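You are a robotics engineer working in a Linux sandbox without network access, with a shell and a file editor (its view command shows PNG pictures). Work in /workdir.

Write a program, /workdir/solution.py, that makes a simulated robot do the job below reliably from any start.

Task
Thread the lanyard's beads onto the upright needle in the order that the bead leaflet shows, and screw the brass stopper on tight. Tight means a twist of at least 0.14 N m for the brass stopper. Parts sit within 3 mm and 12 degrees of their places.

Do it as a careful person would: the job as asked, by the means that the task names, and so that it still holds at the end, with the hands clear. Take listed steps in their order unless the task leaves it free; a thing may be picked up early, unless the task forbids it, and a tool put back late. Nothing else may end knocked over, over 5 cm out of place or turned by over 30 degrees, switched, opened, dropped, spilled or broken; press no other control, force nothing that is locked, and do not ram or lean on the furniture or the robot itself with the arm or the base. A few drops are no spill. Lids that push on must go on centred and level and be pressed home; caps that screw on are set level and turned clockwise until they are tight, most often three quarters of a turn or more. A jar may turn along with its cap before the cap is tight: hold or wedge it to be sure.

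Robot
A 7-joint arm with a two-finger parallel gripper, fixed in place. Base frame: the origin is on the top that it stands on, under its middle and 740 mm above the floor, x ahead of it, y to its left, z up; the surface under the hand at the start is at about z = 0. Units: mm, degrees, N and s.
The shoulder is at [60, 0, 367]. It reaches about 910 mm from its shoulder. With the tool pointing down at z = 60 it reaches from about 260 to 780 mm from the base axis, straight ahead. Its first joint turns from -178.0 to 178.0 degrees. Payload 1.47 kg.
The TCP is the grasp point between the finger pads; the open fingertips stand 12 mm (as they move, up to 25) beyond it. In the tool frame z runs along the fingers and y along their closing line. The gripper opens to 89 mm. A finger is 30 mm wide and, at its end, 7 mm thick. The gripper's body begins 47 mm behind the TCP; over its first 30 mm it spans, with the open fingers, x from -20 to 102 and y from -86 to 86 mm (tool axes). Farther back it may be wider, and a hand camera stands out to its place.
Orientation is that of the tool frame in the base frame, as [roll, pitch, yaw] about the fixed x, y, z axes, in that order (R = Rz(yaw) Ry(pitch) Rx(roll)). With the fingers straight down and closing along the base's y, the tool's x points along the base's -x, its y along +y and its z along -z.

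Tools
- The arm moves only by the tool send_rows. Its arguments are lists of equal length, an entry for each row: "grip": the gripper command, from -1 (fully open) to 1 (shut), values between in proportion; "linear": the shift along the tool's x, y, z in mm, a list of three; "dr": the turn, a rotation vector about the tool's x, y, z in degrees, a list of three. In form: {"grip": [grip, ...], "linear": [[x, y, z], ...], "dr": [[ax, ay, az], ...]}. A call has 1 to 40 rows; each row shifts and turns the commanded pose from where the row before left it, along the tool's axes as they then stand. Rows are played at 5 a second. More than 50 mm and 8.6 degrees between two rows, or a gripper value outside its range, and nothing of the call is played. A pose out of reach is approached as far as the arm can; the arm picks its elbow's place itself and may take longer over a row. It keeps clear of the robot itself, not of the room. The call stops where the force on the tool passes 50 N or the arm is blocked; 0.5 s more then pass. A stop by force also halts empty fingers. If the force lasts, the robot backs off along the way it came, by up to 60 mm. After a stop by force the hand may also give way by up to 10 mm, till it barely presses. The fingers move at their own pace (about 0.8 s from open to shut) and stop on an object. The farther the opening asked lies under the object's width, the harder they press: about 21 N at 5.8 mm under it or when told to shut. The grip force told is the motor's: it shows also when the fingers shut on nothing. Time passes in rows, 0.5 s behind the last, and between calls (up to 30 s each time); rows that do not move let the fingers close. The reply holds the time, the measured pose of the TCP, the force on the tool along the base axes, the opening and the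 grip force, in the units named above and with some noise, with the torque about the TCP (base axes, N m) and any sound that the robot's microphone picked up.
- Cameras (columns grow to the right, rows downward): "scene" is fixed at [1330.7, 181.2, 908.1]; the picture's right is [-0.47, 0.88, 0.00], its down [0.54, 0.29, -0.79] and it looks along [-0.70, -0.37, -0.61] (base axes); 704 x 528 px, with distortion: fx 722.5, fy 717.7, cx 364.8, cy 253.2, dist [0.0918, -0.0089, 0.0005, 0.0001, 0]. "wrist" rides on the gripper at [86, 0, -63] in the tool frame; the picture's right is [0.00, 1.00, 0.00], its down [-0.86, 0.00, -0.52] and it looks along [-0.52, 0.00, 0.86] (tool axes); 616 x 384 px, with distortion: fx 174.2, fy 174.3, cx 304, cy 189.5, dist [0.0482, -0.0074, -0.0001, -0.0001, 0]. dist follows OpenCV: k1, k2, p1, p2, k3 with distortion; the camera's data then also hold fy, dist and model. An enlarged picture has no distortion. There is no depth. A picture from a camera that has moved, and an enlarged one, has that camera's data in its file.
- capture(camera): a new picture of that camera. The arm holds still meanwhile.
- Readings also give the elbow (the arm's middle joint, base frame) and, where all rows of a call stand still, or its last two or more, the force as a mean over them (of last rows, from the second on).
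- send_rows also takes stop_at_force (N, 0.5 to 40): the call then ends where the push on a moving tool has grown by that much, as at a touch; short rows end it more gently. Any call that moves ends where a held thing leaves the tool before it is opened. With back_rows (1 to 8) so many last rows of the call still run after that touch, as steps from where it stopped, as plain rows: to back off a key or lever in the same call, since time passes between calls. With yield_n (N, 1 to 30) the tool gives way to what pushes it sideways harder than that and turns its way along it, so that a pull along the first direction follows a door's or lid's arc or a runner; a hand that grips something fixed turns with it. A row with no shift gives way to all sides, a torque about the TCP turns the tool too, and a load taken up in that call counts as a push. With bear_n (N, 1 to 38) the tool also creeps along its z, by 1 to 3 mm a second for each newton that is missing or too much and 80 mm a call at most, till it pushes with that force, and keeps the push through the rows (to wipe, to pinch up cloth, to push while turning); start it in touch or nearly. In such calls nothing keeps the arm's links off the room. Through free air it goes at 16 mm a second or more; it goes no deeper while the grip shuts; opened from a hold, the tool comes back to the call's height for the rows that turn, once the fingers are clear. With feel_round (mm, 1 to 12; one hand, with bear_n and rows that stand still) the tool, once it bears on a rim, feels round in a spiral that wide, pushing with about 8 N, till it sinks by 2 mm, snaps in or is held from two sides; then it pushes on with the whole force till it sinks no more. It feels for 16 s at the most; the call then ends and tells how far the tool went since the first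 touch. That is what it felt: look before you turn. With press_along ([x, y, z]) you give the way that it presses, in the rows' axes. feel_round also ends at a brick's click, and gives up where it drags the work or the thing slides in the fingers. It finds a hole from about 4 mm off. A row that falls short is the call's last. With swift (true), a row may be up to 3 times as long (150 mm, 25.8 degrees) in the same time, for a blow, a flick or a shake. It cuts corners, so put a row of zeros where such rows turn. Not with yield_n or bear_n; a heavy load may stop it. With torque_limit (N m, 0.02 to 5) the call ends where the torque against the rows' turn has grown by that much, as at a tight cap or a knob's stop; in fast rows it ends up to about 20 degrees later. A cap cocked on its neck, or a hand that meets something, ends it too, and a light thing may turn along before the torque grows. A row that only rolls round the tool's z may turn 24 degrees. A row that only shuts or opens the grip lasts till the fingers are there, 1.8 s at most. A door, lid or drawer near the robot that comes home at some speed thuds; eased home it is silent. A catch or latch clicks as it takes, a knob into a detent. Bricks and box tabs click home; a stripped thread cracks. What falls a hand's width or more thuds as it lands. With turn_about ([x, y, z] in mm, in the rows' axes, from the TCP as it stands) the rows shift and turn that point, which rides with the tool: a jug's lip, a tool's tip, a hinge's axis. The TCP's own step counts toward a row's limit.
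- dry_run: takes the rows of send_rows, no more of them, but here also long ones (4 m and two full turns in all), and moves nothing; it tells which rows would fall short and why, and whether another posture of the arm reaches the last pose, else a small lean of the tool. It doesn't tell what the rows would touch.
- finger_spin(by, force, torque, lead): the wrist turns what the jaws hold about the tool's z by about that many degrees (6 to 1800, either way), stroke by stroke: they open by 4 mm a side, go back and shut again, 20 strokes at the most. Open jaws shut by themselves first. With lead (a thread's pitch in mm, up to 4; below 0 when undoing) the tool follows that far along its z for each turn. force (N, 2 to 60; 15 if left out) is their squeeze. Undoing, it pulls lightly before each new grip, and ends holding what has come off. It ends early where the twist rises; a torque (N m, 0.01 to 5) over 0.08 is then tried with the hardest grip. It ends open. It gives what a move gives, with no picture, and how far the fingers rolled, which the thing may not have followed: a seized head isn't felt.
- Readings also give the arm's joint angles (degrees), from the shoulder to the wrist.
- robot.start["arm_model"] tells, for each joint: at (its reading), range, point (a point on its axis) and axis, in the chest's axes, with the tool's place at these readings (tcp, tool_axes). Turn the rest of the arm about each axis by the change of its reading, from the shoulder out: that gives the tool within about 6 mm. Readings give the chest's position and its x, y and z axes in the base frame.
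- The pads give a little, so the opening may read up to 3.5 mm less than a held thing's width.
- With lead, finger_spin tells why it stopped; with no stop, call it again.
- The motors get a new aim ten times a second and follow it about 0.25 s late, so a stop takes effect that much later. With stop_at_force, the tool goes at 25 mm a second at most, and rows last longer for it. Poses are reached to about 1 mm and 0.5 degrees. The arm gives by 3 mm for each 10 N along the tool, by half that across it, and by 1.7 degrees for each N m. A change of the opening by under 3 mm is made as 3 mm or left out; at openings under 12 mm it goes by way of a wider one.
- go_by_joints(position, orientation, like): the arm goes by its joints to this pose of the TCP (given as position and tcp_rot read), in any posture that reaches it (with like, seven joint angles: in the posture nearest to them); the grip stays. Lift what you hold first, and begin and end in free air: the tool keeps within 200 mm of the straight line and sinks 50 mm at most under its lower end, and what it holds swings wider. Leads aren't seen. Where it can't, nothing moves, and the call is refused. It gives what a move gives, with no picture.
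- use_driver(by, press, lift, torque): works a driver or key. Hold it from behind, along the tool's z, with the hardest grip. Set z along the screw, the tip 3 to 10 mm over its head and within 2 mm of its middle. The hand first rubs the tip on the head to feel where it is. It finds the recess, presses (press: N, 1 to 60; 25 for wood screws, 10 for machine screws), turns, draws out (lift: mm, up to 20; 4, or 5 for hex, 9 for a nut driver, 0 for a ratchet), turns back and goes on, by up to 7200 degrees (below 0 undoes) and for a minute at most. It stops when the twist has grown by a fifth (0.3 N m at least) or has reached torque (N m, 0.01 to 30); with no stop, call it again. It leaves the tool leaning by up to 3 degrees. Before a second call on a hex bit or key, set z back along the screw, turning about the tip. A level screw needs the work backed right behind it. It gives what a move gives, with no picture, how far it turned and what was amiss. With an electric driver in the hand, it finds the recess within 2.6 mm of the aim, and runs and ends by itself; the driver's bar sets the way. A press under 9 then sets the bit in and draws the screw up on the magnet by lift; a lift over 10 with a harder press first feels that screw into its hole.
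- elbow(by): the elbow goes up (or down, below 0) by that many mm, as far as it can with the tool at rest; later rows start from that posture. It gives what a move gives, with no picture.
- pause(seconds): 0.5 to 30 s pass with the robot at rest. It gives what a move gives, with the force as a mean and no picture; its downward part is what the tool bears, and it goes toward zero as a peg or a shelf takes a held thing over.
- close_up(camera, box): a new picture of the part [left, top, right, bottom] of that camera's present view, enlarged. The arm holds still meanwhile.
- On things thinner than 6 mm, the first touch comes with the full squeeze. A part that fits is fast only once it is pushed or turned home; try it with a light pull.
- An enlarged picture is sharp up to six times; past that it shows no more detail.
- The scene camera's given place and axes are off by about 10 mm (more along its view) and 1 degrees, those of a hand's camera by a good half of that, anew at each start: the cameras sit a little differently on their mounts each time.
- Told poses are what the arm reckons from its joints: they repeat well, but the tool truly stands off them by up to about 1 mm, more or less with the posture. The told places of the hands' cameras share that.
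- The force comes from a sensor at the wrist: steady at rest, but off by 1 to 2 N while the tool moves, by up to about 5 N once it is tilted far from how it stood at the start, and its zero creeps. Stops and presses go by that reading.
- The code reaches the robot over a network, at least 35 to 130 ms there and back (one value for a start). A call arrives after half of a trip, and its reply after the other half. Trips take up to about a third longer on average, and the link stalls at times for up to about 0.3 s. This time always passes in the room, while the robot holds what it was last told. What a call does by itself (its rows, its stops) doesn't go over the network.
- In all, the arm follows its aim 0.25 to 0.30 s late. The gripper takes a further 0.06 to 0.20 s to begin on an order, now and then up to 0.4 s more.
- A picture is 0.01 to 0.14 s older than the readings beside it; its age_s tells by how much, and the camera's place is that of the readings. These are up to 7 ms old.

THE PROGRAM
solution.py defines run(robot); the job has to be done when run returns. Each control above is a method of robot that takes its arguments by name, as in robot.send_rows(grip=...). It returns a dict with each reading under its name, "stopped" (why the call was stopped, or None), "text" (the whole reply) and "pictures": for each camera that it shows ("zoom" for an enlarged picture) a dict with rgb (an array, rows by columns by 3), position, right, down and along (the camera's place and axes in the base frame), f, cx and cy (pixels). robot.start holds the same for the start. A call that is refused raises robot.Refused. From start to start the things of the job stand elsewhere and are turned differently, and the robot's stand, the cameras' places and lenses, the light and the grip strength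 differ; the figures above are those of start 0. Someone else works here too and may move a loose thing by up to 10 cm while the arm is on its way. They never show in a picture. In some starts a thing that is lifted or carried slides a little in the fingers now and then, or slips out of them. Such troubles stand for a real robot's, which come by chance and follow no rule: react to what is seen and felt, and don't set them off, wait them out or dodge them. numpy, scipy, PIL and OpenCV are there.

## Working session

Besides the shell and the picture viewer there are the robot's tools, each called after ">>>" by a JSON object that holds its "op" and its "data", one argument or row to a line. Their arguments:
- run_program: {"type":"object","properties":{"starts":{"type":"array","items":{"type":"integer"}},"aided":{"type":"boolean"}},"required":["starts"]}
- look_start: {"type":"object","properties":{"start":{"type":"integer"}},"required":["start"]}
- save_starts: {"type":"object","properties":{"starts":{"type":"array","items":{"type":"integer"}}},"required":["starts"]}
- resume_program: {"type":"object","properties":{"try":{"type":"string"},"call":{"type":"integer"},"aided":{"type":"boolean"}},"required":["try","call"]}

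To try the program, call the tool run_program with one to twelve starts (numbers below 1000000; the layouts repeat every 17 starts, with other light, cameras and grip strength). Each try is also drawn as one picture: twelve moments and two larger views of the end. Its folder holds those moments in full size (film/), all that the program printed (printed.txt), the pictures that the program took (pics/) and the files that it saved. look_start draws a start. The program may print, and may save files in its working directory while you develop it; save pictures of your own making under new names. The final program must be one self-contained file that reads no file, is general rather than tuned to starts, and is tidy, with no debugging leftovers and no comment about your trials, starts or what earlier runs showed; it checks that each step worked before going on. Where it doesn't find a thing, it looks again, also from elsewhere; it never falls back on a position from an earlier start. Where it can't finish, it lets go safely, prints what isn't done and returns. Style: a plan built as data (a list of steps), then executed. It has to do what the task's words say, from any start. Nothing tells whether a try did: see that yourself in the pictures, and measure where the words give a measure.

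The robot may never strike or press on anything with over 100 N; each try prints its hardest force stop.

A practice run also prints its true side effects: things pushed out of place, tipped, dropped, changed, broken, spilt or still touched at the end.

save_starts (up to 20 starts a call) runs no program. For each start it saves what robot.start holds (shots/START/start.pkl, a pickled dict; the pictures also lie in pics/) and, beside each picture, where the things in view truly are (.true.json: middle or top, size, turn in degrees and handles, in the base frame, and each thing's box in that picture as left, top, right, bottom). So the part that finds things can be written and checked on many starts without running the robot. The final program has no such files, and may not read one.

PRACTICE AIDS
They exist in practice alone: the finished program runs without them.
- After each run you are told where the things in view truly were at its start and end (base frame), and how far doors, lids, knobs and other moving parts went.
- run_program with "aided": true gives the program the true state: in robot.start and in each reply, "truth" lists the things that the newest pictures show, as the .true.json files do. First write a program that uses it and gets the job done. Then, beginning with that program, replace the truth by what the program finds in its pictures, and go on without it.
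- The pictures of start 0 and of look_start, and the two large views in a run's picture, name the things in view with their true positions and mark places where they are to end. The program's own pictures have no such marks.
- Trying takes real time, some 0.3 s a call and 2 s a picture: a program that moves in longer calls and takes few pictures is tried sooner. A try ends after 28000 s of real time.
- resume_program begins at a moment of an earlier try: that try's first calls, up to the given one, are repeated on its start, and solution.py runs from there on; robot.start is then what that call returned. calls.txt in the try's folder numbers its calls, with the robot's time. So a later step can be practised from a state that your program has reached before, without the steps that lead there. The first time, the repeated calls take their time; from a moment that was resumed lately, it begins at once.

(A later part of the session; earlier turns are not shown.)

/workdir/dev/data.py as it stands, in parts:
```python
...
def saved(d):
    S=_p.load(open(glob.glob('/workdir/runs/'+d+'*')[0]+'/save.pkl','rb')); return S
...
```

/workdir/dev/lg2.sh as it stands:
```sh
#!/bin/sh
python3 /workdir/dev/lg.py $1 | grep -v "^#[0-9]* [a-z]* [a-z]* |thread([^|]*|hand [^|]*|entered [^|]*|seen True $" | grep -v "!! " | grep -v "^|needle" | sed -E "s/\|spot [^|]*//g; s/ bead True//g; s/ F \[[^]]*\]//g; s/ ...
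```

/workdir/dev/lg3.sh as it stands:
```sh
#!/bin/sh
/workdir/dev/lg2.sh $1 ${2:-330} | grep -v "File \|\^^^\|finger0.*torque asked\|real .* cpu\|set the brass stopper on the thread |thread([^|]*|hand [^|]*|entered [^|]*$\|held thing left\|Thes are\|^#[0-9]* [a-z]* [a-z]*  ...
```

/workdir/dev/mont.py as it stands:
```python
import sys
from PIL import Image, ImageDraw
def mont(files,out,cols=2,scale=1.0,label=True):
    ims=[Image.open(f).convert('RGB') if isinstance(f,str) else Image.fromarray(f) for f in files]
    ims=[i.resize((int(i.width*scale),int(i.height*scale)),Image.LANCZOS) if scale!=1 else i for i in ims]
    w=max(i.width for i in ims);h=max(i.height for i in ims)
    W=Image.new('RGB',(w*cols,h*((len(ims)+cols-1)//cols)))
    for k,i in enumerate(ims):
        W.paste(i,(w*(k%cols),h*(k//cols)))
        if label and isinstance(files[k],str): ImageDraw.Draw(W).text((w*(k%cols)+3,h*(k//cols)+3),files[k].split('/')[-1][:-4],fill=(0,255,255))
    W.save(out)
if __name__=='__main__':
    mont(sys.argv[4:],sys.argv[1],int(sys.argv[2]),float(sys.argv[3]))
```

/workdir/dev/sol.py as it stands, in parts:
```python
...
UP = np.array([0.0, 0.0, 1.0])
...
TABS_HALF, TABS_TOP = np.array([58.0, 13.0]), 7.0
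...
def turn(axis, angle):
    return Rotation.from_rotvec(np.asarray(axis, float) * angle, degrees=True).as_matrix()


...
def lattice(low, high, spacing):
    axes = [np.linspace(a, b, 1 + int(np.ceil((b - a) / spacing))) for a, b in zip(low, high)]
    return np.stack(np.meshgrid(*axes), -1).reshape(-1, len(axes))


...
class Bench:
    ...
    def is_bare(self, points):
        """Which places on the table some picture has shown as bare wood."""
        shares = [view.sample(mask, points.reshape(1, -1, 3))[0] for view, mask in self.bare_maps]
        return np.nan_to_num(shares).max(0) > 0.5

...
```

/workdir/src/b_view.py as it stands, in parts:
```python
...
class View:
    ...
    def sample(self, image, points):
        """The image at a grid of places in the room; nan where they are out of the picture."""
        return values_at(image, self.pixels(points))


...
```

>>> {"op": "run_program", "data": {
  "starts": [156,139,150,169,170,171,172,173,174,175,176,177],
  "aided": true
}}

```text
start 156: the program ran to its end; ended at 621 s after 297 calls; force stops 0; side effects: none; picture: runs/026_start156/film.png
truly, at the start (base frame, mm): disc bead middle [660.0, -429.0, 5.0], turned -107.0 degrees; round bead middle [359.0, -195.0, 9.0], turned -29.0 degrees; barrel bead middle [571.0, -202.0, 10.0], turned -118.0 degrees; hex bead middle [764.0, -307.0, 8.0], turned -143.0 degrees; round bead middle [426.0, -421.0, 9.0], turned 52.0 degrees; hex bead middle [549.0, -370.0, 8.0], turned 94.0 degrees; barrel bead middle [500.0, -226.0, 10.0], turned 89.0 degrees; round bead middle [536.0, -460.0, 9.0], turned -57.0 degrees; disc bead middle [666.0, -118.0, 5.0], turned -34.0 degrees; brass stopper middle [811.0, -356.0, 8.0], turned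 9.0 degrees
truly, at the end (base frame, mm): disc bead middle [565.0, -326.0, 25.0], turned -104.0 degrees; round bead middle [565.0, -325.0, 39.0], turned -28.0 degrees; hex bead middle [565.0, -325.0, 75.0], turned -127.0 degrees; round bead middle [565.0, -326.0, 91.0], turned 70.0 degrees; hex bead middle [565.0, -325.0, 108.0], turned 175.0 degrees; barrel bead middle [565.0, -325.0, 125.0], turned 44.0 degrees; round bead middle [565.0, -325.0, 144.0], turned -157.0 degrees; disc bead middle [565.0, -326.0, 157.0], turned -56.0 degrees; brass stopper middle [565.0, -325.0, 170.0], turned -116.0 degrees; bead leaflet middle [572.0, -593.0, 133.0], turned -178.0 degrees

start 139: the program ran to its end; ended at 658 s after 309 calls; force stops 0; side effects: none; picture: runs/026_start139/film.png
truly, at the start (base frame, mm): disc bead middle [660.0, -429.0, 5.0], turned -107.0 degrees; round bead middle [359.0, -195.0, 9.0], turned -29.0 degrees; barrel bead middle [571.0, -202.0, 10.0], turned -118.0 degrees; hex bead middle [764.0, -307.0, 8.0], turned -143.0 degrees; round bead middle [426.0, -421.0, 9.0], turned 52.0 degrees; hex bead middle [549.0, -370.0, 8.0], turned 94.0 degrees; barrel bead middle [500.0, -226.0, 10.0], turned 89.0 degrees; round bead middle [536.0, -460.0, 9.0], turned -57.0 degrees; disc bead middle [666.0, -118.0, 5.0], turned -34.0 degrees; brass stopper middle [811.0, -356.0, 8.0], turned 9.0 degrees
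truly, at the end (base frame, mm): disc bead middle [565.0, -325.0, 25.0], turned -117.0 degrees; round bead middle [565.0, -325.0, 39.0], turned -10.0 degrees; barrel bead middle [566.0, -325.0, 58.0], turned -150.0 degrees; hex bead middle [565.0, -326.0, 75.0], turned -171.0 degrees; round bead middle [565.0, -325.0, 91.0], turned 72.0 degrees; hex bead middle [565.0, -325.0, 108.0], turned 179.0 degrees; barrel bead middle [565.0, -324.0, 125.0], turned 87.0 degrees; round bead middle [564.0, -325.0, 144.0], turned -159.0 degrees; disc bead middle [565.0, -325.0, 157.0], turned -56.0 degrees; brass stopper middle [565.0, -325.0, 170.0], turned -109.0 degrees; bead leaflet middle [572.0, -593.0, 133.0], turned -178.0 degrees

start 150: the program ran to its end; ended at 549 s after 250 calls; force stops 0; side effects: none; picture: runs/026_start150/film.png
truly, at the start (base frame, mm): disc bead middle [556.0, -317.0, 5.0], turned -49.0 degrees; round bead middle [444.0, -174.0, 9.0], turned 66.0 degrees; barrel bead middle [618.0, -319.0, 10.0], turned 115.0 degrees; hex bead middle [489.0, -317.0, 8.0], turned 167.0 degrees; round bead middle [741.0, -297.0, 9.0], turned 54.0 degrees; hex bead middle [654.0, -108.0, 8.0], turned 78.0 degrees; barrel bead middle [689.0, -293.0, 10.0], turned -43.0 degrees; round bead middle [462.0, -258.0, 9.0], turned -133.0 degrees; disc bead middle [601.0, -217.0, 5.0], turned -131.0 degrees; brass stopper middle [345.0, -115.0, 8.0], turned 0.0 degrees; bead leaflet middle [566.0, -537.0, 133.0], turned -178.0 degrees; blue cord plug middle [200.0, -401.0, 7.0], turned 180.0 degrees; blue strand middle [205.0, -275.0, 4.0]; orange cord plug middle [143.0, -401.0, 7.0], turned 180.0 degrees; orange strand middle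 [148.0, -275.0, 4.0]
truly, at the end (base frame, mm): disc bead middle [565.0, -275.0, 25.0], turned -14.0 degrees; round bead middle [566.0, -275.0, 39.0], turned 34.0 degrees; barrel bead middle [565.0, -274.0, 58.0], turned 123.0 degrees; hex bead middle [566.0, -275.0, 75.0], turned -105.0 degrees; round bead middle [565.0, -275.0, 91.0], turned 20.0 degrees; hex bead middle [565.0, -275.0, 108.0], turned 59.0 degrees; barrel bead middle [565.0, -276.0, 125.0], turned -74.0 degrees; round bead middle [565.0, -276.0, 144.0], turned -164.0 degrees; disc bead middle [565.0, -276.0, 157.0], turned -96.0 degrees; brass stopper middle [565.0, -275.0, 170.0], turned 180.0 degrees; bead leaflet middle [566.0, -537.0, 133.0], turned -178.0 degrees

start 169: the program ran to its end; ended at 537 s after 236 calls; force stops 0; side effects: none; picture: runs/026_start169/film.png
truly, at the start (base frame, mm): disc bead middle [645.0, -324.0, 5.0], turned -105.0 degrees; round bead middle [478.0, -328.0, 9.0], turned -135.0 degrees; barrel bead middle [443.0, -391.0, 10.0], turned -138.0 degrees; hex bead middle [510.0, -216.0, 8.0], turned -134.0 degrees; round bead middle [526.0, -404.0, 9.0], turned -63.0 degrees; hex bead middle [70.0, -300.0, 8.0], turned -8.0 degrees; barrel bead middle [360.0, -209.0, 10.0], turned 160.0 degrees; round bead middle [251.0, -286.0, 9.0], turned -80.0 degrees; disc bead middle [548.0, -310.0, 5.0], turned 78.0 degrees; brass stopper middle [165.0, -205.0, 8.0], turned 158.0 degrees; bead leaflet middle [368.0, -543.0, 133.0], turned 179.0 degrees; blue cord plug middle [0.0, -401.0, 7.0], turned 180.0 degrees; blue strand middle [5.0, -275.0, 4.0]; orange cord plug middle [-57.0, -401.0, 7.0], turned 180.0 degrees; orange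 strand middle [-52.0, -275.0, 4.0]
truly, at the end (base frame, mm): disc bead middle [365.0, -276.0, 157.0], turned -136.0 degrees; round bead middle [366.0, -276.0, 39.0], turned -170.0 degrees; hex bead middle [365.0, -275.0, 75.0], turned -124.0 degrees; round bead middle [364.0, -274.0, 91.0], turned -168.0 degrees; hex bead middle [365.0, -275.0, 108.0], turned 61.0 degrees; barrel bead middle [364.0, -275.0, 125.0], turned 157.0 degrees; round bead middle [365.0, -275.0, 144.0], turned -81.0 degrees; disc bead middle [366.0, -275.0, 25.0], turned 48.0 degrees; brass stopper middle [365.0, -275.0, 170.0], turned 1.0 degrees; bead leaflet middle [368.0, -543.0, 133.0], turned 179.0 degrees

start 170: the program ran to its end; ended at 479 s after 213 calls; force stops 0; side effects: none; picture: runs/026_start170/film.png
truly, at the start (base frame, mm): disc bead middle [644.0, -385.0, 5.0], turned 147.0 degrees; round bead middle [423.0, -307.0, 9.0], turned -36.0 degrees; barrel bead middle [567.0, -204.0, 10.0], turned 36.0 degrees; hex bead middle [394.0, -427.0, 8.0], turned 11.0 degrees; round bead middle [469.0, -384.0, 9.0], turned 34.0 degrees; hex bead middle [550.0, -397.0, 8.0], turned -41.0 degrees; barrel bead middle [601.0, -275.0, 10.0], turned 102.0 degrees; round bead middle [300.0, -257.0, 9.0], turned 50.0 degrees; disc bead middle [390.0, -379.0, 5.0], turned 57.0 degrees; brass stopper middle [631.0, -139.0, 8.0], turned -57.0 degrees; blue cord plug middle [150.0, -451.0, 7.0], turned 180.0 degrees; orange cord plug middle [93.0, -451.0, 7.0], turned 180.0 degrees; blue strand middle [155.0, -325.0, 4.0]; orange strand middle [98.0, -325.0, 4.0]; braid chart middle [-95.0, -589.0, 133.0], turned 180.0 degrees
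truly, at the end (base frame, mm): disc bead middle [516.0, -325.0, 157.0], turned 146.0 degrees; round bead middle [514.0, -325.0, 39.0], turned -31.0 degrees; barrel bead middle [514.0, -325.0, 58.0], turned 12.0 degrees; hex bead middle [515.0, -325.0, 75.0], turned 9.0 degrees; round bead middle [515.0, -325.0, 91.0], turned 83.0 degrees; hex bead middle [515.0, -325.0, 108.0], turned 0.0 degrees; barrel bead middle [515.0, -325.0, 125.0], turned 89.0 degrees; round bead middle [515.0, -326.0, 144.0], turned 65.0 degrees; disc bead middle [516.0, -325.0, 25.0], turned 55.0 degrees; brass stopper middle [515.0, -325.0, 170.0], turned 139.0 degrees; bead leaflet middle [513.0, -591.0, 133.0], turned -180.0 degrees

start 171: the program ran to its end; ended at 505 s after 231 calls; force stops 0; side effects: none; picture: runs/026_start171/film.png
truly, at the start (base frame, mm): disc bead middle [253.0, -739.0, 5.0], turned -127.0 degrees; round bead middle [-16.0, -563.0, 9.0], turned 158.0 degrees; barrel bead middle [398.0, -513.0, 10.0], turned -60.0 degrees; hex bead middle [275.0, -627.0, 8.0], turned -23.0 degrees; round bead middle [151.0, -467.0, 9.0], turned -84.0 degrees; hex bead middle [97.0, -575.0, 8.0], turned -8.0 degrees; barrel bead middle [179.0, -684.0, 10.0], turned -75.0 degrees; round bead middle [172.0, -373.0, 9.0], turned 11.0 degrees; disc bead middle [201.0, -502.0, 5.0], turned 180.0 degrees; brass stopper middle [17.0, -439.0, 8.0], turned -157.0 degrees
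truly, at the end (base frame, mm): disc bead middle [170.0, -559.0, 157.0], turned -134.0 degrees; round bead middle [170.0, -558.0, 39.0], turned 163.0 degrees; hex bead middle [169.0, -559.0, 75.0], turned -36.0 degrees; round bead middle [170.0, -559.0, 91.0], turned -72.0 degrees; hex bead middle [170.0, -558.0, 108.0], turned 80.0 degrees; barrel bead middle [170.0, -559.0, 125.0], turned -73.0 degrees; round bead middle [170.0, -559.0, 144.0], turned 3.0 degrees; disc bead middle [170.0, -558.0, 25.0], turned -102.0 degrees; brass stopper middle [170.0, -559.0, 170.0], turned 80.0 degrees; bead leaflet middle [32.0, -803.0, 133.0], turned 136.0 degrees

start 172: the program ran to its end; ended at 526 s after 238 calls; force stops 0; side effects: none; picture: runs/026_start172/film.png
truly, at the start (base frame, mm): disc bead middle [647.0, -221.0, 5.0], turned 15.0 degrees; round bead middle [362.0, -334.0, 9.0], turned 30.0 degrees; barrel bead middle [725.0, -187.0, 10.0], turned 27.0 degrees; hex bead middle [408.0, -339.0, 8.0], turned 102.0 degrees; round bead middle [514.0, -225.0, 9.0], turned 155.0 degrees; hex bead middle [650.0, -167.0, 8.0], turned 152.0 degrees; barrel bead middle [491.0, -409.0, 10.0], turned -81.0 degrees; round bead middle [732.0, -313.0, 9.0], turned -29.0 degrees; disc bead middle [542.0, -281.0, 5.0], turned 29.0 degrees; brass stopper middle [676.0, -424.0, 8.0], turned 74.0 degrees; orange strand middle [198.0, -325.0, 4.0]; blue strand middle [255.0, -325.0, 4.0]; orange cord plug middle [193.0, -451.0, 7.0], turned 180.0 degrees; blue cord plug middle [250.0, -451.0, 7.0], turned 180.0 degrees; orange cord plug middle [193.0, -199.0, 7.0], turned -180.0 degrees; blue cord plug middle [250.0, -199.0, 7.0], turned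 -180.0 degrees
truly, at the end (base frame, mm): disc bead middle [615.0, -325.0, 157.0], turned 3.0 degrees; round bead middle [615.0, -324.0, 39.0], turned 31.0 degrees; barrel bead middle [615.0, -325.0, 58.0], turned 4.0 degrees; hex bead middle [615.0, -325.0, 75.0], turned 125.0 degrees; round bead middle [615.0, -325.0, 91.0], turned 154.0 degrees; hex bead middle [615.0, -325.0, 108.0], turned 109.0 degrees; barrel bead middle [615.0, -326.0, 125.0], turned -63.0 degrees; round bead middle [615.0, -325.0, 144.0], turned -42.0 degrees; disc bead middle [615.0, -325.0, 25.0], turned 58.0 degrees; brass stopper middle [615.0, -325.0, 170.0], turned -62.0 degrees; bead leaflet middle [588.0, -597.0, 133.0], turned 179.0 degrees

start 173: the program ran to its end; ended at 600 s after 281 calls; force stops 0; side effects: none; picture: runs/026_start173/film.png
truly, at the start (base frame, mm): disc bead middle [660.0, -429.0, 5.0], turned -107.0 degrees; round bead middle [359.0, -195.0, 9.0], turned -29.0 degrees; barrel bead middle [571.0, -202.0, 10.0], turned -118.0 degrees; hex bead middle [764.0, -307.0, 8.0], turned -143.0 degrees; round bead middle [426.0, -421.0, 9.0], turned 52.0 degrees; hex bead middle [549.0, -370.0, 8.0], turned 94.0 degrees; barrel bead middle [500.0, -226.0, 10.0], turned 89.0 degrees; round bead middle [536.0, -460.0, 9.0], turned -57.0 degrees; disc bead middle [666.0, -118.0, 5.0], turned -34.0 degrees; brass stopper middle [811.0, -356.0, 8.0], turned 9.0 degrees
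truly, at the end (base frame, mm): disc bead middle [564.0, -325.0, 25.0], turned -114.0 degrees; round bead middle [565.0, -326.0, 39.0], turned -29.0 degrees; barrel bead middle [566.0, -325.0, 58.0], turned -145.0 degrees; hex bead middle [565.0, -326.0, 75.0], turned -121.0 degrees; round bead middle [565.0, -325.0, 91.0], turned 69.0 degrees; hex bead middle [565.0, -325.0, 108.0], turned 179.0 degrees; barrel bead middle [565.0, -325.0, 125.0], turned 86.0 degrees; round bead middle [566.0, -325.0, 144.0], turned -156.0 degrees; disc bead middle [565.0, -325.0, 157.0], turned -55.0 degrees; brass stopper middle [565.0, -325.0, 170.0], turned -121.0 degrees; bead leaflet middle [572.0, -593.0, 133.0], turned -178.0 degrees

start 174: the program ran to its end; ended at 545 s after 247 calls; force stops 0; side effects: none; picture: runs/026_start174/film.png
truly, at the start (base frame, mm): disc bead middle [393.0, -736.0, 5.0], turned 94.0 degrees; round bead middle [141.0, -478.0, 9.0], turned 125.0 degrees; barrel bead middle [240.0, -515.0, 10.0], turned 100.0 degrees; hex bead middle [354.0, -496.0, 8.0], turned 92.0 degrees; round bead middle [197.0, -682.0, 9.0], turned -12.0 degrees; hex bead middle [84.0, -538.0, 8.0], turned 48.0 degrees; barrel bead middle [103.0, -604.0, 10.0], turned -39.0 degrees; round bead middle [205.0, -606.0, 9.0], turned 171.0 degrees; disc bead middle [276.0, -742.0, 5.0], turned 113.0 degrees; brass stopper middle [127.0, -365.0, 8.0], turned -43.0 degrees; blue cord plug middle [106.0, -247.0, 7.0], turned 135.0 degrees; orange cord plug middle [66.0, -207.0, 7.0], turned 135.0 degrees; blue strand middle [21.0, -340.0, 4.0]
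truly, at the end (base frame, mm): disc bead middle [275.0, -594.0, 157.0], turned 99.0 degrees; round bead middle [275.0, -594.0, 39.0], turned 131.0 degrees; barrel bead middle [276.0, -593.0, 58.0], turned 123.0 degrees; hex bead middle [276.0, -595.0, 75.0], turned 75.0 degrees; round bead middle [276.0, -593.0, 91.0], turned -94.0 degrees; hex bead middle [275.0, -594.0, 108.0], turned 75.0 degrees; barrel bead middle [276.0, -594.0, 125.0], turned -127.0 degrees; round bead middle [276.0, -594.0, 144.0], turned 54.0 degrees; disc bead middle [276.0, -595.0, 25.0], turned 102.0 degrees; brass stopper middle [276.0, -594.0, 170.0], turned -179.0 degrees; bead leaflet middle [66.0, -756.0, 133.0], turned 138.0 degrees

start 175: the program ran to its end; ended at 731 s after 357 calls; force stops 0; side effects: none; picture: runs/026_start175/film.png
truly, at the start (base frame, mm): disc bead middle [670.0, -247.0, 5.0], turned -31.0 degrees; round bead middle [509.0, -369.0, 9.0], turned 73.0 degrees; barrel bead middle [669.0, -201.0, 10.0], turned -36.0 degrees; hex bead middle [433.0, -210.0, 8.0], turned -75.0 degrees; round bead middle [585.0, -381.0, 9.0], turned 113.0 degrees; hex bead middle [562.0, -236.0, 8.0], turned -47.0 degrees; barrel bead middle [779.0, -92.0, 10.0], turned -113.0 degrees; round bead middle [722.0, -233.0, 9.0], turned -48.0 degrees; disc bead middle [738.0, -289.0, 5.0], turned -55.0 degrees; brass stopper middle [455.0, -293.0, 8.0], turned 132.0 degrees
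truly, at the end (base frame, mm): disc bead middle [615.0, -325.0, 25.0], turned -134.0 degrees; round bead middle [615.0, -325.0, 39.0], turned 60.0 degrees; barrel bead middle [615.0, -325.0, 58.0], turned -54.0 degrees; hex bead middle [614.0, -325.0, 75.0], turned -101.0 degrees; round bead middle [614.0, -325.0, 91.0], turned 171.0 degrees; hex bead middle [614.0, -325.0, 108.0], turned -105.0 degrees; barrel bead middle [615.0, -325.0, 125.0], turned -146.0 degrees; round bead middle [615.0, -325.0, 144.0], turned -78.0 degrees; disc bead middle [615.0, -325.0, 157.0], turned -80.0 degrees; brass stopper middle [615.0, -325.0, 170.0], turned -22.0 degrees; bead leaflet middle [624.0, -581.0, 133.0], turned -177.0 degrees

start 176: the program ran to its end; ended at 560 s after 268 calls; force stops 0; side effects: none; picture: runs/026_start176/film.png
truly, at the start (base frame, mm): disc bead middle [586.0, -349.0, 5.0], turned -74.0 degrees; round bead middle [630.0, -274.0, 9.0], turned 177.0 degrees; barrel bead middle [401.0, -278.0, 10.0], turned -123.0 degrees; hex bead middle [687.0, -274.0, 8.0], turned 50.0 degrees; round bead middle [755.0, -180.0, 9.0], turned 164.0 degrees; hex bead middle [583.0, -133.0, 8.0], turned 58.0 degrees; barrel bead middle [664.0, -78.0, 10.0], turned -159.0 degrees; round bead middle [667.0, -14.0, 9.0], turned 42.0 degrees; disc bead middle [733.0, -348.0, 5.0], turned 61.0 degrees; brass stopper middle [665.0, -180.0, 8.0], turned 23.0 degrees; blue cord plug middle [250.0, -99.0, 7.0], turned -180.0 degrees; blue strand middle [255.0, -225.0, 4.0]
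truly, at the end (base frame, mm): disc bead middle [615.0, -225.0, 25.0], turned -165.0 degrees; round bead middle [615.0, -225.0, 39.0], turned -171.0 degrees; hex bead middle [615.0, -225.0, 75.0], turned 26.0 degrees; round bead middle [614.0, -225.0, 91.0], turned 141.0 degrees; hex bead middle [615.0, -225.0, 108.0], turned 26.0 degrees; barrel bead middle [615.0, -225.0, 125.0], turned 176.0 degrees; round bead middle [615.0, -225.0, 144.0], turned 4.0 degrees; disc bead middle [615.0, -225.0, 157.0], turned 63.0 degrees; brass stopper middle [615.0, -225.0, 170.0], turned -157.0 degrees; bead leaflet middle [604.0, -491.0, 133.0], turned 178.0 degrees

start 177: the program ran to its end; ended at 610 s after 288 calls; force stops 0; side effects: none; picture: runs/026_start177/film.png
truly, at the start (base frame, mm): disc bead middle [339.0, 633.0, 5.0], turned 158.0 degrees; round bead middle [341.0, 323.0, 9.0], turned 142.0 degrees; barrel bead middle [282.0, 363.0, 10.0], turned 118.0 degrees; hex bead middle [234.0, 389.0, 8.0], turned 58.0 degrees; round bead middle [391.0, 358.0, 9.0], turned -156.0 degrees; hex bead middle [324.0, 419.0, 8.0], turned -127.0 degrees; barrel bead middle [156.0, 555.0, 10.0], turned 161.0 degrees; round bead middle [289.0, 597.0, 9.0], turned -66.0 degrees; disc bead middle [163.0, 500.0, 5.0], turned 106.0 degrees; brass stopper middle [253.0, 211.0, 8.0], turned -3.0 degrees
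truly, at the end (base frame, mm): disc bead middle [275.0, 466.0, 157.0], turned -134.0 degrees; round bead middle [275.0, 465.0, 39.0], turned 167.0 degrees; hex bead middle [276.0, 465.0, 75.0], turned 90.0 degrees; round bead middle [275.0, 465.0, 91.0], turned -125.0 degrees; hex bead middle [275.0, 465.0, 108.0], turned -33.0 degrees; barrel bead middle [274.0, 466.0, 125.0], turned 158.0 degrees; round bead middle [275.0, 465.0, 144.0], turned -12.0 degrees; disc bead middle [275.0, 466.0, 25.0], turned 132.0 degrees; brass stopper middle [275.0, 465.0, 170.0], turned -115.0 degrees; bead leaflet middle [540.0, 467.0, 133.0], turned -87.0 degrees
```

```bash
cd /workdir; cp dev/sol.py dev/sol_ok2.py; dev/lg3.sh 026 260
```

```text
== 139
#44 black disc |shift(0,10,-10.5,40) |ex 668,-255 |thread(0,0,0,40) |hand [-0.9 -0.3] mis 0.05  OK 
#156 green hex |shift(-79,-15,-10.0,36) 
#160  green hex: a finger came down on something |ex 548,-370 |shift(-79,-15,-10.0,41) 
#171  green hex: a finger came down on something |ex 548,-370 |shift(-77,-15,-10.0,36) |ex 454,-397 |thread(-1,0,0,36)  OK 
#256 set the brass stopper on the thread |shift(-20,48,-7.0,38) |ex 670,-256 |thread(0,0,0,38) |hand [-0.3 -0.1] mis 0.11 |entered 5.5 [-0.7 0.4] p1 
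== 150
#149 green hex |thread(-2,0,0,36) |hand [-2.1 0.1] mis 0.05 |hand [-1.7 0.3] mis 0.05  OK 
== 156
#191  orange barrel: it is no longer there |ex 583,-242 |thread(40,0,0,34)  OK 
#244 set the brass stopper on the thread |shift(-20,48,-10.0,38) |ex 668,-255 |thread(0,0,0,38) |hand [-0.1 0.1] mis 0.10 |entered 5.3 [0.1 0.3] p1 
== 169
#89  blue barrel: it is no longer there |ex 373,-338 |thread(120,0,0,34)  OK 
== 170
== 171
== 172
#190 set the brass stopper on the thread |shift(0,10,-5.0,38) |ex 513,-421 |thread(0,0,0,38) |hand [0. 0.3] mis 0.12 |entered 5.2 [-0.2 0.2] p1 
== 173
#228 set the brass stopper on the thread |shift(-20,48,-10.5,38) |ex 670,-256 |thread(0,0,0,38) |hand [-0.7 -0.6] mis 0.15 |entered 4.9 [-0.8 0.1] p1 
== 174
== 175
#103  yellow hex: it slipped out of the fingers |ex 434,-207 |thread(43,0,0,36)  OK 
#129  red round: a finger came down on something |ex 585,-380 |thread(-120,0,0,37) 
#140  red round: a finger came down on something |ex 585,-380 |thread(70,0,0,37) 
#151  red round: a finger came down on something |ex 585,-380 |thread(-120,0,0,37) 
#162  red round: a finger came down on something |ex 585,-380 |thread(60,0,0,37) 
#173  red round: a finger came down on something |ex 585,-380 |thread(-120,0,0,37) 
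#184  red round: a finger came down on something |ex 585,-380 |shift(61,0,7.0,37) 
#195  red round: a finger came down on something |ex 585,-380 |shift(-69,0,-10.0,37) |ex 504,-375 |thread(0,0,0,37)  OK 
== 176
== 177
#76 blue barrel |thread(0,0,0,34) |hand [-2.6 0.2] mis 0.29 |hand [-2.1 0.1] mis 0.23 
#87  blue barrel: it has shifted in the fingers |ex 303,317 |thread(-40,0,0,34) 
#101  blue barrel: it is no longer there |ex 345,242 |thread(60,0,0,34)  OK 
#183 blue round |thread(0,0,0,37) |hand [2.6 -0.1] mis 0.11 |hand [2.5 -0.1] mis 0.11 
#194  blue round: it has shifted in the fingers |ex 368,368 |thread(-30,0,0,37)  OK 
#229  black disc: it slipped out of the fingers |ex 343,628 |thread(-40,0,0,40)  OK 
```

```bash
cd /workdir; grep -n "needle \|>> stock" runs/026_start175/log.txt | cut -c1-400; awk '/#12[2-9] /,/#130 /' runs/026_start175/log.txt | cut -c1-230 | head -20; grep -B2 "!! pick" runs/026_start175/log.txt | cut -c1-200;  grep -B3 "!! pick" runs/026_start139/log.txt | cut -c1-200; grep "held" runs/026_start175/log.txt runs/026_start139/log.txt
```

```text
29:  >> needle [ 614.83 -325.1     0.  ] -45.49930186688147 134.43419647216797 Board(foot=array([ 620.59, -484.44,    0.  ]), back=np.float64(273.0))
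70:  >> stock [('orange round bead', [509.0, -368.0]), ('red round bead', [586.0, -380.0]), ('green hex bead', [562.0, -235.0]), ('brass stopper', [455.0, -292.0]), ('yellow hex bead', [432.0, -210.0]), ('blue barrel bead', [669.0, -201.0]), ('blue round bead', [722.0, -233.0]), ('orange barrel bead', [779.0, -92.0]), ('black disc bead', [670.0, -246.0]), ('black disc bead', [738.0, -288.0]), ('No
149:  !! bring_over_needle Dropped it slipped out of the fingers
    #122 194.1 send_r11 {'stop_at_force': 4.5} [614.2, -325.0, 139.5] [179.9, 0.3, -15.8] F [-0.1, 0.2, 0.3] w 20.0 [-21, 47, -13, 81, 11, 54, -21]  
    #123 195.7 send_r3  [614.2, -324.9, 139.5] [179.9, 0.3, -15.8] F [0.1, 0.1, 0.2] w 33.2 [-21, 47, -13, 81, 11, 54, -21]  
    #124 198.5 send_r11  [658.6, -370.8, 226.0] [179.9, 0.0, -45.8] F [0.0, 0.1, 0.1] w 33.2 [-25, 59, -17, 45, 15, 78, 9]  
    #125 pic
  >> seen True
thread the red round bead
  >> grasp ('thread', 'spin 70 lean 0 off 0.0 open 37')
    #126 202.9 send_r17  [585.9, -380.3, 71.2] [179.8, -0.3, 34.2] F [0.2, 0.0, 0.4] w 37.2 [-32, 54, -5, 79, 6, 47, -74]  
    #127 pic
    #128 203.8 send_r1  [585.8, -380.6, 62.2] [-179.9, 0.1, 34.3] F [-0.1, 0.0, 0.3] w 37.2 [-32, 56, -5, 78, 6, 47, -73]  
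    #129 205.6 send_r7 {'stop_at_force': 4.0} [584.6, -381.3, 44.4] [-179.8, 0.1, 34.3] F [-0.4, 0.3, 0.9] w 37.2 [-32, 58, -5, 77, 6, 46, -73] stopped in row 6: the force on the tool changed by as much as was aske 
  !! pick Mishap a finger came down on something
  red round bead: a finger came down on something
    #130 209.4 send_r16  [573.1, -372.5, 370.1] [179.9, -0.3, -36.0] F [-0.2, 0.1, 0.2] w 37.2 [-24, 35, -20, 63, 11, 84, -6]  
    #128 203.8 send_r1  [585.8, -380.6, 62.2] [-179.9, 0.1, 34.3] F [-0.1, 0.0, 0.3] w 37.2 [-32, 56, -5, 78, 6, 47, -73]  
    #129 205.6 send_r7 {'stop_at_force': 4.0} [584.6, -381.3, 44.4] [-179.8, 0.1, 34.3] F [-0.4, 0.3, 0.9] w 37.2 [-32, 58, -5, 77, 6, 46, -73] stopped in row 6: the force on the tool changed by as mu
  !! pick Mishap a finger came down on something
--
    #139 221.9 send_r1  [586.4, -380.9, 62.7] [-179.9, 0.0, -155.8] F [-0.2, 0.0, 0.2] w 37.2 [-14, 62, -32, 76, 36, 52, 102]  
    #140 223.6 send_r7 {'stop_at_force': 4.0} [585.0, -381.0, 44.4] [179.9, 0.0, -155.7] F [-0.2, 0.0, 0.8] w 37.2 [-14, 63, -31, 75, 36, 51, 101] stopped in row 6: the force on the tool changed by as
  !! pick Mishap a finger came down on something
--
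    #150 243.2 send_r1  [585.1, -381.3, 62.4] [179.8, 0.1, 34.0] F [-0.2, -0.3, 0.3] w 37.2 [-32, 56, -5, 78, 6, 46, -73]  
    #151 245.0 send_r7 {'stop_at_force': 4.0} [586.3, -381.2, 44.2] [-179.7, -0.2, 34.1] F [-0.1, 0.0, 0.5] w 37.2 [-33, 58, -5, 76, 6, 46, -73] stopped in row 6: the force on the tool changed by as m
  !! pick Mishap a finger came down on something
--
    #161 261.2 send_r1  [585.9, -380.8, 61.4] [-179.6, 0.0, -155.8] F [0.1, 0.0, 0.0] w 37.2 [-14, 61, -32, 77, 36, 52, 102]  
    #162 262.9 send_r7 {'stop_at_force': 4.0} [585.5, -380.5, 44.3] [179.8, 0.2, -155.8] F [-0.2, -0.1, 0.6] w 37.2 [-15, 63, -31, 75, 36, 51, 101] stopped in row 6: the force on the tool changed by a
  !! pick Mishap a finger came down on something
--
    #172 281.5 send_r1  [585.8, -381.2, 62.3] [179.8, 0.0, 24.0] F [0.1, -0.2, 0.5] w 37.2 [-31, 56, -6, 78, 7, 46, -64]  
    #173 283.2 send_r7 {'stop_at_force': 4.0} [584.7, -381.4, 44.4] [-179.6, -0.2, 24.1] F [-0.5, 0.5, 1.1] w 37.2 [-32, 58, -6, 77, 7, 46, -64] stopped in row 6: the force on the tool changed by as m
  !! pick Mishap a finger came down on something
--
    #183 299.9 send_r1  [586.5, -381.2, 62.8] [-179.9, -0.1, -155.7] F [0.0, -0.1, 0.2] w 37.2 [-15, 61, -31, 76, 34, 52, 102]  
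    #184 301.6 send_r7 {'stop_at_force': 4.0} [586.0, -380.5, 44.4] [179.9, -0.1, -155.7] F [-0.3, 0.3, 1.2] w 37.2 [-15, 63, -30, 75, 35, 51, 102] stopped in row 6: the force on the tool changed by a
  !! pick Mishap a finger came down on something
--
    #194 319.6 send_r1  [579.3, -384.9, 62.6] [180.0, 0.1, 24.0] F [0.0, -0.1, 0.1] w 37.2 [-34, 55, -4, 79, 4, 46, -63]  
    #195 321.4 send_r7 {'stop_at_force': 4.0} [580.3, -384.7, 43.1] [179.9, 0.0, 24.0] F [0.2, -0.7, 1.2] w 37.2 [-34, 58, -4, 78, 4, 44, -63] stopped in row 6: the force on the tool changed by as muc
  !! pick Mishap a finger came down on something
    #158 pic
    #159 264.2 send_r1  [541.0, -384.8, 64.4] [-179.9, 14.8, -118.1] F [0.0, -0.1, -0.1] w 37.3 [-32, 54, -15, 83, 34, 53, 54]  
    #160 266.3 send_r7 {'stop_at_force': 4.0} [541.6, -383.8, 40.0] [179.9, 15.3, -118.0] F [0.2, 0.0, 0.3] w 37.3 [-32, 57, -14, 82, 35, 52, 53] stopped in row 7: the force on the tool changed by as 
  !! pick Mishap a finger came down on something
--
    #169 pic
    #170 286.0 send_r1  [539.9, -385.1, 66.1] [179.8, 15.3, -121.3] F [0.2, 0.0, 0.2] w 41.2 [-32, 53, -14, 84, 34, 52, 57]  
    #171 288.1 send_r7 {'stop_at_force': 4.0} [541.0, -383.8, 39.7] [-179.7, 15.0, -121.1] F [-0.4, -0.4, 1.0] w 41.2 [-33, 56, -13, 83, 35, 50, 56] stopped in row 7: the force on the tool changed by 
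  !! pick Mishap a finger came down on something
runs/026_start175/log.txt:  >> held [-0.12 -0.   21.22] table -0.49
runs/026_start175/log.txt:  >> held [ 0.07 -0.   17.55] table -0.12
runs/026_start175/log.txt:  >> held [-0.23 -0.   16.08] table -0.13
runs/026_start175/log.txt:  >> held [-0.57  0.   18.66] table -0.33
runs/026_start175/log.txt:    #103 163.0 send_r21  [432.5, -210.1, 210.7] [-180.0, -0.6, -46.4] F [-0.2, 0.3, -0.2] w 0.0 [-13, 2, -16, 136, 1, 42, 17] stopped in row 8: the held thing left the tool; the commanded pose is  
runs/026_start175/log.txt:  >> held [-0.06 -0.   19.05] table -0.25
runs/026_start175/log.txt:  >> held [-9.88 -0.   17.44] table -0.17
runs/026_start175/log.txt:  >> held [-1.12 -0.   17.81] table -0.34
runs/026_start175/log.txt:  >> held [ 0.31  0.   18.89] table -0.05
runs/026_start175/log.txt:  >> held [-6.79  0.   17.83] table -0.48
runs/026_start175/log.txt:  >> held [-0.1  -0.   16.64] table -0.28
runs/026_start175/log.txt:  >> held [ 0.98  0.   17.38] table -0.32
runs/026_start175/log.txt:  >> held [-9.62 -0.   22.4 ] table -0.69
runs/026_start175/log.txt:  >> held [-0.44  0.   21.39] table -0.36
runs/026_start175/log.txt:  >> held [ 0.66 -0.   18.52] table -0.23
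runs/026_start139/log.txt:  >> held [-10.9  -0.   22.2] table -0.76
runs/026_start139/log.txt:  >> held [-0.06  0.   21.18] table -0.48
runs/026_start139/log.txt:  >> held [-0.09 -0.   17.27] table -0.36
runs/026_start139/log.txt:  >> held [-0.85 -0.   16.48] table -0.24
runs/026_start139/log.txt:  >> held [ 5.21  0.   23.59] table -0.45
runs/026_start139/log.txt:  >> held [-0.29 -0.   18.79] table -0.26
runs/026_start139/log.txt:  >> held [ 0.02 -0.   17.29] table -0.3
runs/026_start139/log.txt:  >> held [-9.96 -0.   25.7 ] table -0.61
runs/026_start139/log.txt:  >> held [-0.4  -0.   18.84] table -0.17
runs/026_start139/log.txt:  >> held [ 0.12 -0.   16.27] table 0.06
runs/026_start139/log.txt:  >> held [ 0.25  0.   17.36] table -0.26
runs/026_start139/log.txt:  >> held [-0.22  0.   21.37] table -0.39
runs/026_start139/log.txt:  >> held [-6.95 -0.   24.47] table -0.48
runs/026_start139/log.txt:  >> held [ 0.11 -0.   18.68] table -0.3
```

```bash
cd /workdir; for d in runs/01[5-9]_* runs/02*_*; do n=${d##*start}; [ -f $d/log.txt ] && echo "$((n%17)) $n $(grep -m1 '>> needle' $d/log.txt | sed 's/.*\] //' | awk '{printf "%.0f", ($2+360)%180}')"; done | sort -n | awk '{a[$1]=a[$1]" "$3"("$2")"} END{for(k=0;k<17;k++) print k":"a[k]}'
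```

```text
0: 180(119) 179(153) 180(170)
1: 135(120) 134(154) 135(171)
2: 0(104) 0(121) 180(155) 0(172)
3: 180(105) (122) 179(122) 180(122) 179(139) 180(139) 0(156) 0(156) 180(156) 180(173)
4: 135(106) 135(123) 135(140) 135(157) 135(174)
5: 0(124) 180(141) 180(141) 180(158) 134(175)
6: 89(125) 179(142) 90(159) 89(176)
7: 90(126) 90(143) 90(160) 90(177)
8: 180(127) 180(127) 180(144) 180(161)
9: 180(128) 45(145) 45(162)
10: 180(129) 0(146) 180(163)
11: 45(130) 45(147) 45(164)
12: 179(131) 180(148) 180(165)
13: 89(132) 90(132) 89(149) 90(166)
14: 0(116) 0(133) 0(133) 0(150) 0(150) 0(150) 180(167)
15: 45(117) 45(151) 44(168)
16: 180(135) 180(135) 180(152) 179(169)
```

```bash
cd /workdir/dev; cat data.py
```

```text
import sys,glob,time; sys.path.insert(0,'/workdir/dev')
from geo import *
from sol import *
from mont import mont
def runs(pat='010_*'):
    for d in sorted(glob.glob('/workdir/runs/'+pat)):
        o=pickle.load(open(d+'/out.pkl','rb'))
        for k in ('wholes','views','needle','leaflet'):
            for v in o.get(k,[]): v.rgb=v.rgb.astype(np.float32)
        for p,v in o.get('zooms',[]): v.rgb=v.rgb.astype(np.float32)
        o['name']=d.split('start')[-1]; o['dir']=d
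        T=o['truth']; o['T']=T['things'] if isinstance(T,dict) else T
        o['parts']=[t for t in o['T'] if t['name'] in ('disc bead','round bead','barrel bead','hex bead','brass stopper')]
        o['wood']=table_colour(o['views'])
        yield o
def crop(v,p,half,size=128):
    u=v.pixels(p); s=half*v.scale(p)
    M=np.array([[2*s/size,0,u[0]-s],[0,2*s/size,u[1]-s]])
    return cv2.warpAffine(v.rgb,M,(size,size),flags=cv2.INTER_CUBIC|cv2.WARP_INVERSE_MAP).clip(0,255).astype(np.uint8)
FAM=['black','reddish','blue','yellowish','reddish','green','reddish','blue','black','yellowish']
SH=[DISC,ROUND,BARREL,HEX,ROUND,HEX,BARREL,ROUND,DISC,STOPPER]
def draw(o,fit,size=160,half=19):
    v=o.view; p=fit.centre; im=crop(v,p,half,size).copy(); u=v.pixels(p); s=half*v.scale(p)
    f=lambda px:((px-u+s)*size/(2*s)*16).astype(np.int32)
    for q in f(o.pixels.reshape(-1,2)): cv2.circle(im,tuple(q.tolist()),12,(255,255,255),-1,cv2.LINE_AA,4)
    cv2.polylines(im,[cv2.convexHull(f(v.pixels(p+fit.shape.corners@fit.frame.T)))],True,(0,255,255),1,cv2.LINE_AA,4)
    e=np.sign(fit.frame[:,2]@(v.origin-p))
    cv2.polylines(im,[f(v.pixels(p+e*fit.shape.half_height*fit.frame[:,2]+2.5*ring(16)@fit.frame[:,:2].T))],True,(255,0,255),1,cv2.LINE_AA,4)
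    return im
import pickle as _p
class _U(_p.Unpickler):
    def find_class(s,m,n): return super().find_class(m,n)
def saved(d):
    S=_p.load(open(glob.glob('/workdir/runs/'+d+'*')[0]+'/save.pkl','rb')); return S
def pics(d,mount=None,pat='*_zoom'):
    fs=sorted(glob.glob(glob.glob('/workdir/runs/'+d+'*')[0]+'/pics/'+pat+'.png'))
    return {int(f.split('/')[-1].split('_')[0]):View(load(f),mount) for f in fs}
def pic_of_call(d):
    """call number -> picture number"""
    D=glob.glob('/workdir/runs/'+d+'*')[0]
    calls=[int(l.split()[0]) for l in open(D+'/calls.txt') if l.split() and l.split()[0].isdigit() and l.split()[-1] in('close_up','capture')]
    fs=sorted(int(f.split('/')[-1].split('_')[0]) for f in glob.glob(D+'/pics/*.png')); fs=[n for n in fs if n>0]
    return dict(zip(calls,fs))
```

```bash
cd /workdir/dev; cat > t27.py <<'E'
from data import *
TRUE={0:0,1:135,2:0,3:0,4:135,5:0,6:90,7:90,8:0,9:45,10:0,11:45,12:0,13:90,14:0,15:45,16:0}
out=[]
for d in sorted(glob.glob('/workdir/runs/01[5-9]_*')+glob.glob('/workdir/runs/02*_*')):
    r=d.split('/')[-1]; n=int(r.split('start')[1])
    try: b=[s for s in saved(r) if s['tag']=='end'][0]['bench']
    except Exception as e: continue
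    pts=lattice([41,-8,TABS_TOP],[53,8,TABS_TOP],4.0); pts=np.vstack([pts,pts*[-1,1,1]])
    y=TRUE[n%17]
    def sh(yaw):
        P=b.needle+pts@turn(UP,yaw).T
        S=np.array([view.sample(mask,P.reshape(1,-1,3))[0] for view,mask in b.bare_maps])
        return b.is_bare(P).mean(), np.nanmean(S)
    a,c=sh(y),sh(y+90)
    out.append((c[0]-a[0],c[1]-a[1],r[:3],n,n%17,a[0],c[0],a[1],c[1]))
out.sort()
for o in out[:8]: print('%.2f %.2f %s %d L%d  max %.2f/%.2f mean %.2f/%.2f'%o)
print(len(out),min(o[1] for o in out))
E
python3 t27.py
```

```text
-0.78 -0.81 021 142 L6  max 0.90/0.12 mean 0.83/0.02
-0.55 -0.73 017 125 L6  max 0.82/0.28 mean 0.80/0.07
-0.43 -0.62 026 176 L6  max 0.90/0.47 mean 0.77/0.14
-0.42 -0.72 025 159 L6  max 0.82/0.40 mean 0.82/0.10
-0.05 0.00 025 162 L9  max 0.93/0.88 mean 0.77/0.77
0.00 0.00 022 145 L9  max 0.88/0.88 mean 0.72/0.72
0.03 0.02 017 128 L9  max 0.88/0.90 mean 0.72/0.74
0.20 0.73 022 146 L10  max 0.80/1.00 mean 0.27/1.00
71 -0.81006056
```

```bash
cd /workdir/dev; cat > t27.py <<'E'
from data import *
out={}
for d in sorted(glob.glob('/workdir/runs/01[5-9]_*')+glob.glob('/workdir/runs/02*_*')):
    r=d.split('/')[-1]; n=int(r.split('start')[1])
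    try: b=[s for s in saved(r) if s['tag']=='end'][0]['bench']
    except Exception as e: continue
    pts=lattice([39,-10,TABS_TOP],[55,10,TABS_TOP],4.0); pts=np.vstack([pts,pts*[-1,1,1]])
    def sh(yaw):
        P=b.needle+pts@turn(UP,yaw).T
        S=np.array([view.sample(mask,P.reshape(1,-1,3))[0] for view,mask in b.bare_maps])
        return np.nanmean(S)
    Y=np.arange(0,180,3); v=np.array([sh(y) for y in Y]); k=v.argmin()
    out.setdefault(n%17,[]).append('%d:%d(%.2f/%.2f)'%(round(b.block_yaw)%180,Y[k],v[k],v[(k+30)%60]))
for k in sorted(out): print(k,*out[k])
E
python3 t27.py
```

```text
0 0:0(0.17/1.00) 179:0(0.17/1.00) 0:0(0.27/1.00)
1 135:135(0.18/0.99) 134:135(0.26/0.98) 135:135(0.15/0.98)
2 0:0(0.11/1.00) 0:0(0.15/1.00) 0:0(0.13/1.00) 0:0(0.13/1.00)
3 0:0(0.15/0.91) 179:0(0.14/0.89) 0:0(0.16/0.89) 179:0(0.19/0.84) 0:0(0.21/0.91) 0:0(0.22/0.91) 0:0(0.18/0.85) 0:0(0.21/0.91) 0:0(0.14/0.89)
4 135:135(0.14/1.00) 135:135(0.17/1.00) 135:135(0.18/1.00) 135:135(0.14/1.00) 135:135(0.14/1.00)
5 0:0(0.16/1.00) 0:0(0.13/1.00) 0:0(0.12/1.00) 0:0(0.16/1.00) 134:0(0.22/1.00)
6 89:0(0.15/0.81) 179:0(0.09/0.83) 90:0(0.18/0.82) 89:0(0.22/0.74)
7 90:90(0.20/0.99) 90:90(0.18/1.00) 90:90(0.22/1.00) 90:90(0.12/1.00)
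8 0:0(0.18/1.00) 0:0(0.17/1.00) 0:0(0.19/1.00) 0:0(0.21/1.00)
9 0:0(0.21/0.71) 45:0(0.17/0.80) 45:0(0.19/0.83)
10 0:0(0.21/1.00) 0:0(0.31/1.00) 0:0(0.19/1.00)
11 45:45(0.22/1.00) 45:45(0.23/1.00) 45:45(0.16/1.00)
12 179:0(0.19/1.00) 0:0(0.14/1.00) 0:0(0.17/1.00)
13 90:90(0.19/0.98) 89:90(0.18/0.98) 89:90(0.17/0.98) 90:90(0.19/0.98)
14 0:0(0.18/0.79) 0:0(0.21/0.72) 0:0(0.19/0.73) 0:0(0.21/0.76) 0:0(0.19/0.77) 0:0(0.17/0.77) 0:0(0.21/0.78)
15 45:45(0.19/1.00) 45:45(0.19/1.00) 44:45(0.30/1.00)
16 0:0(0.16/0.97) 0:0(0.16/0.97) 0:0(0.19/0.98) 179:0(0.19/0.96)
```

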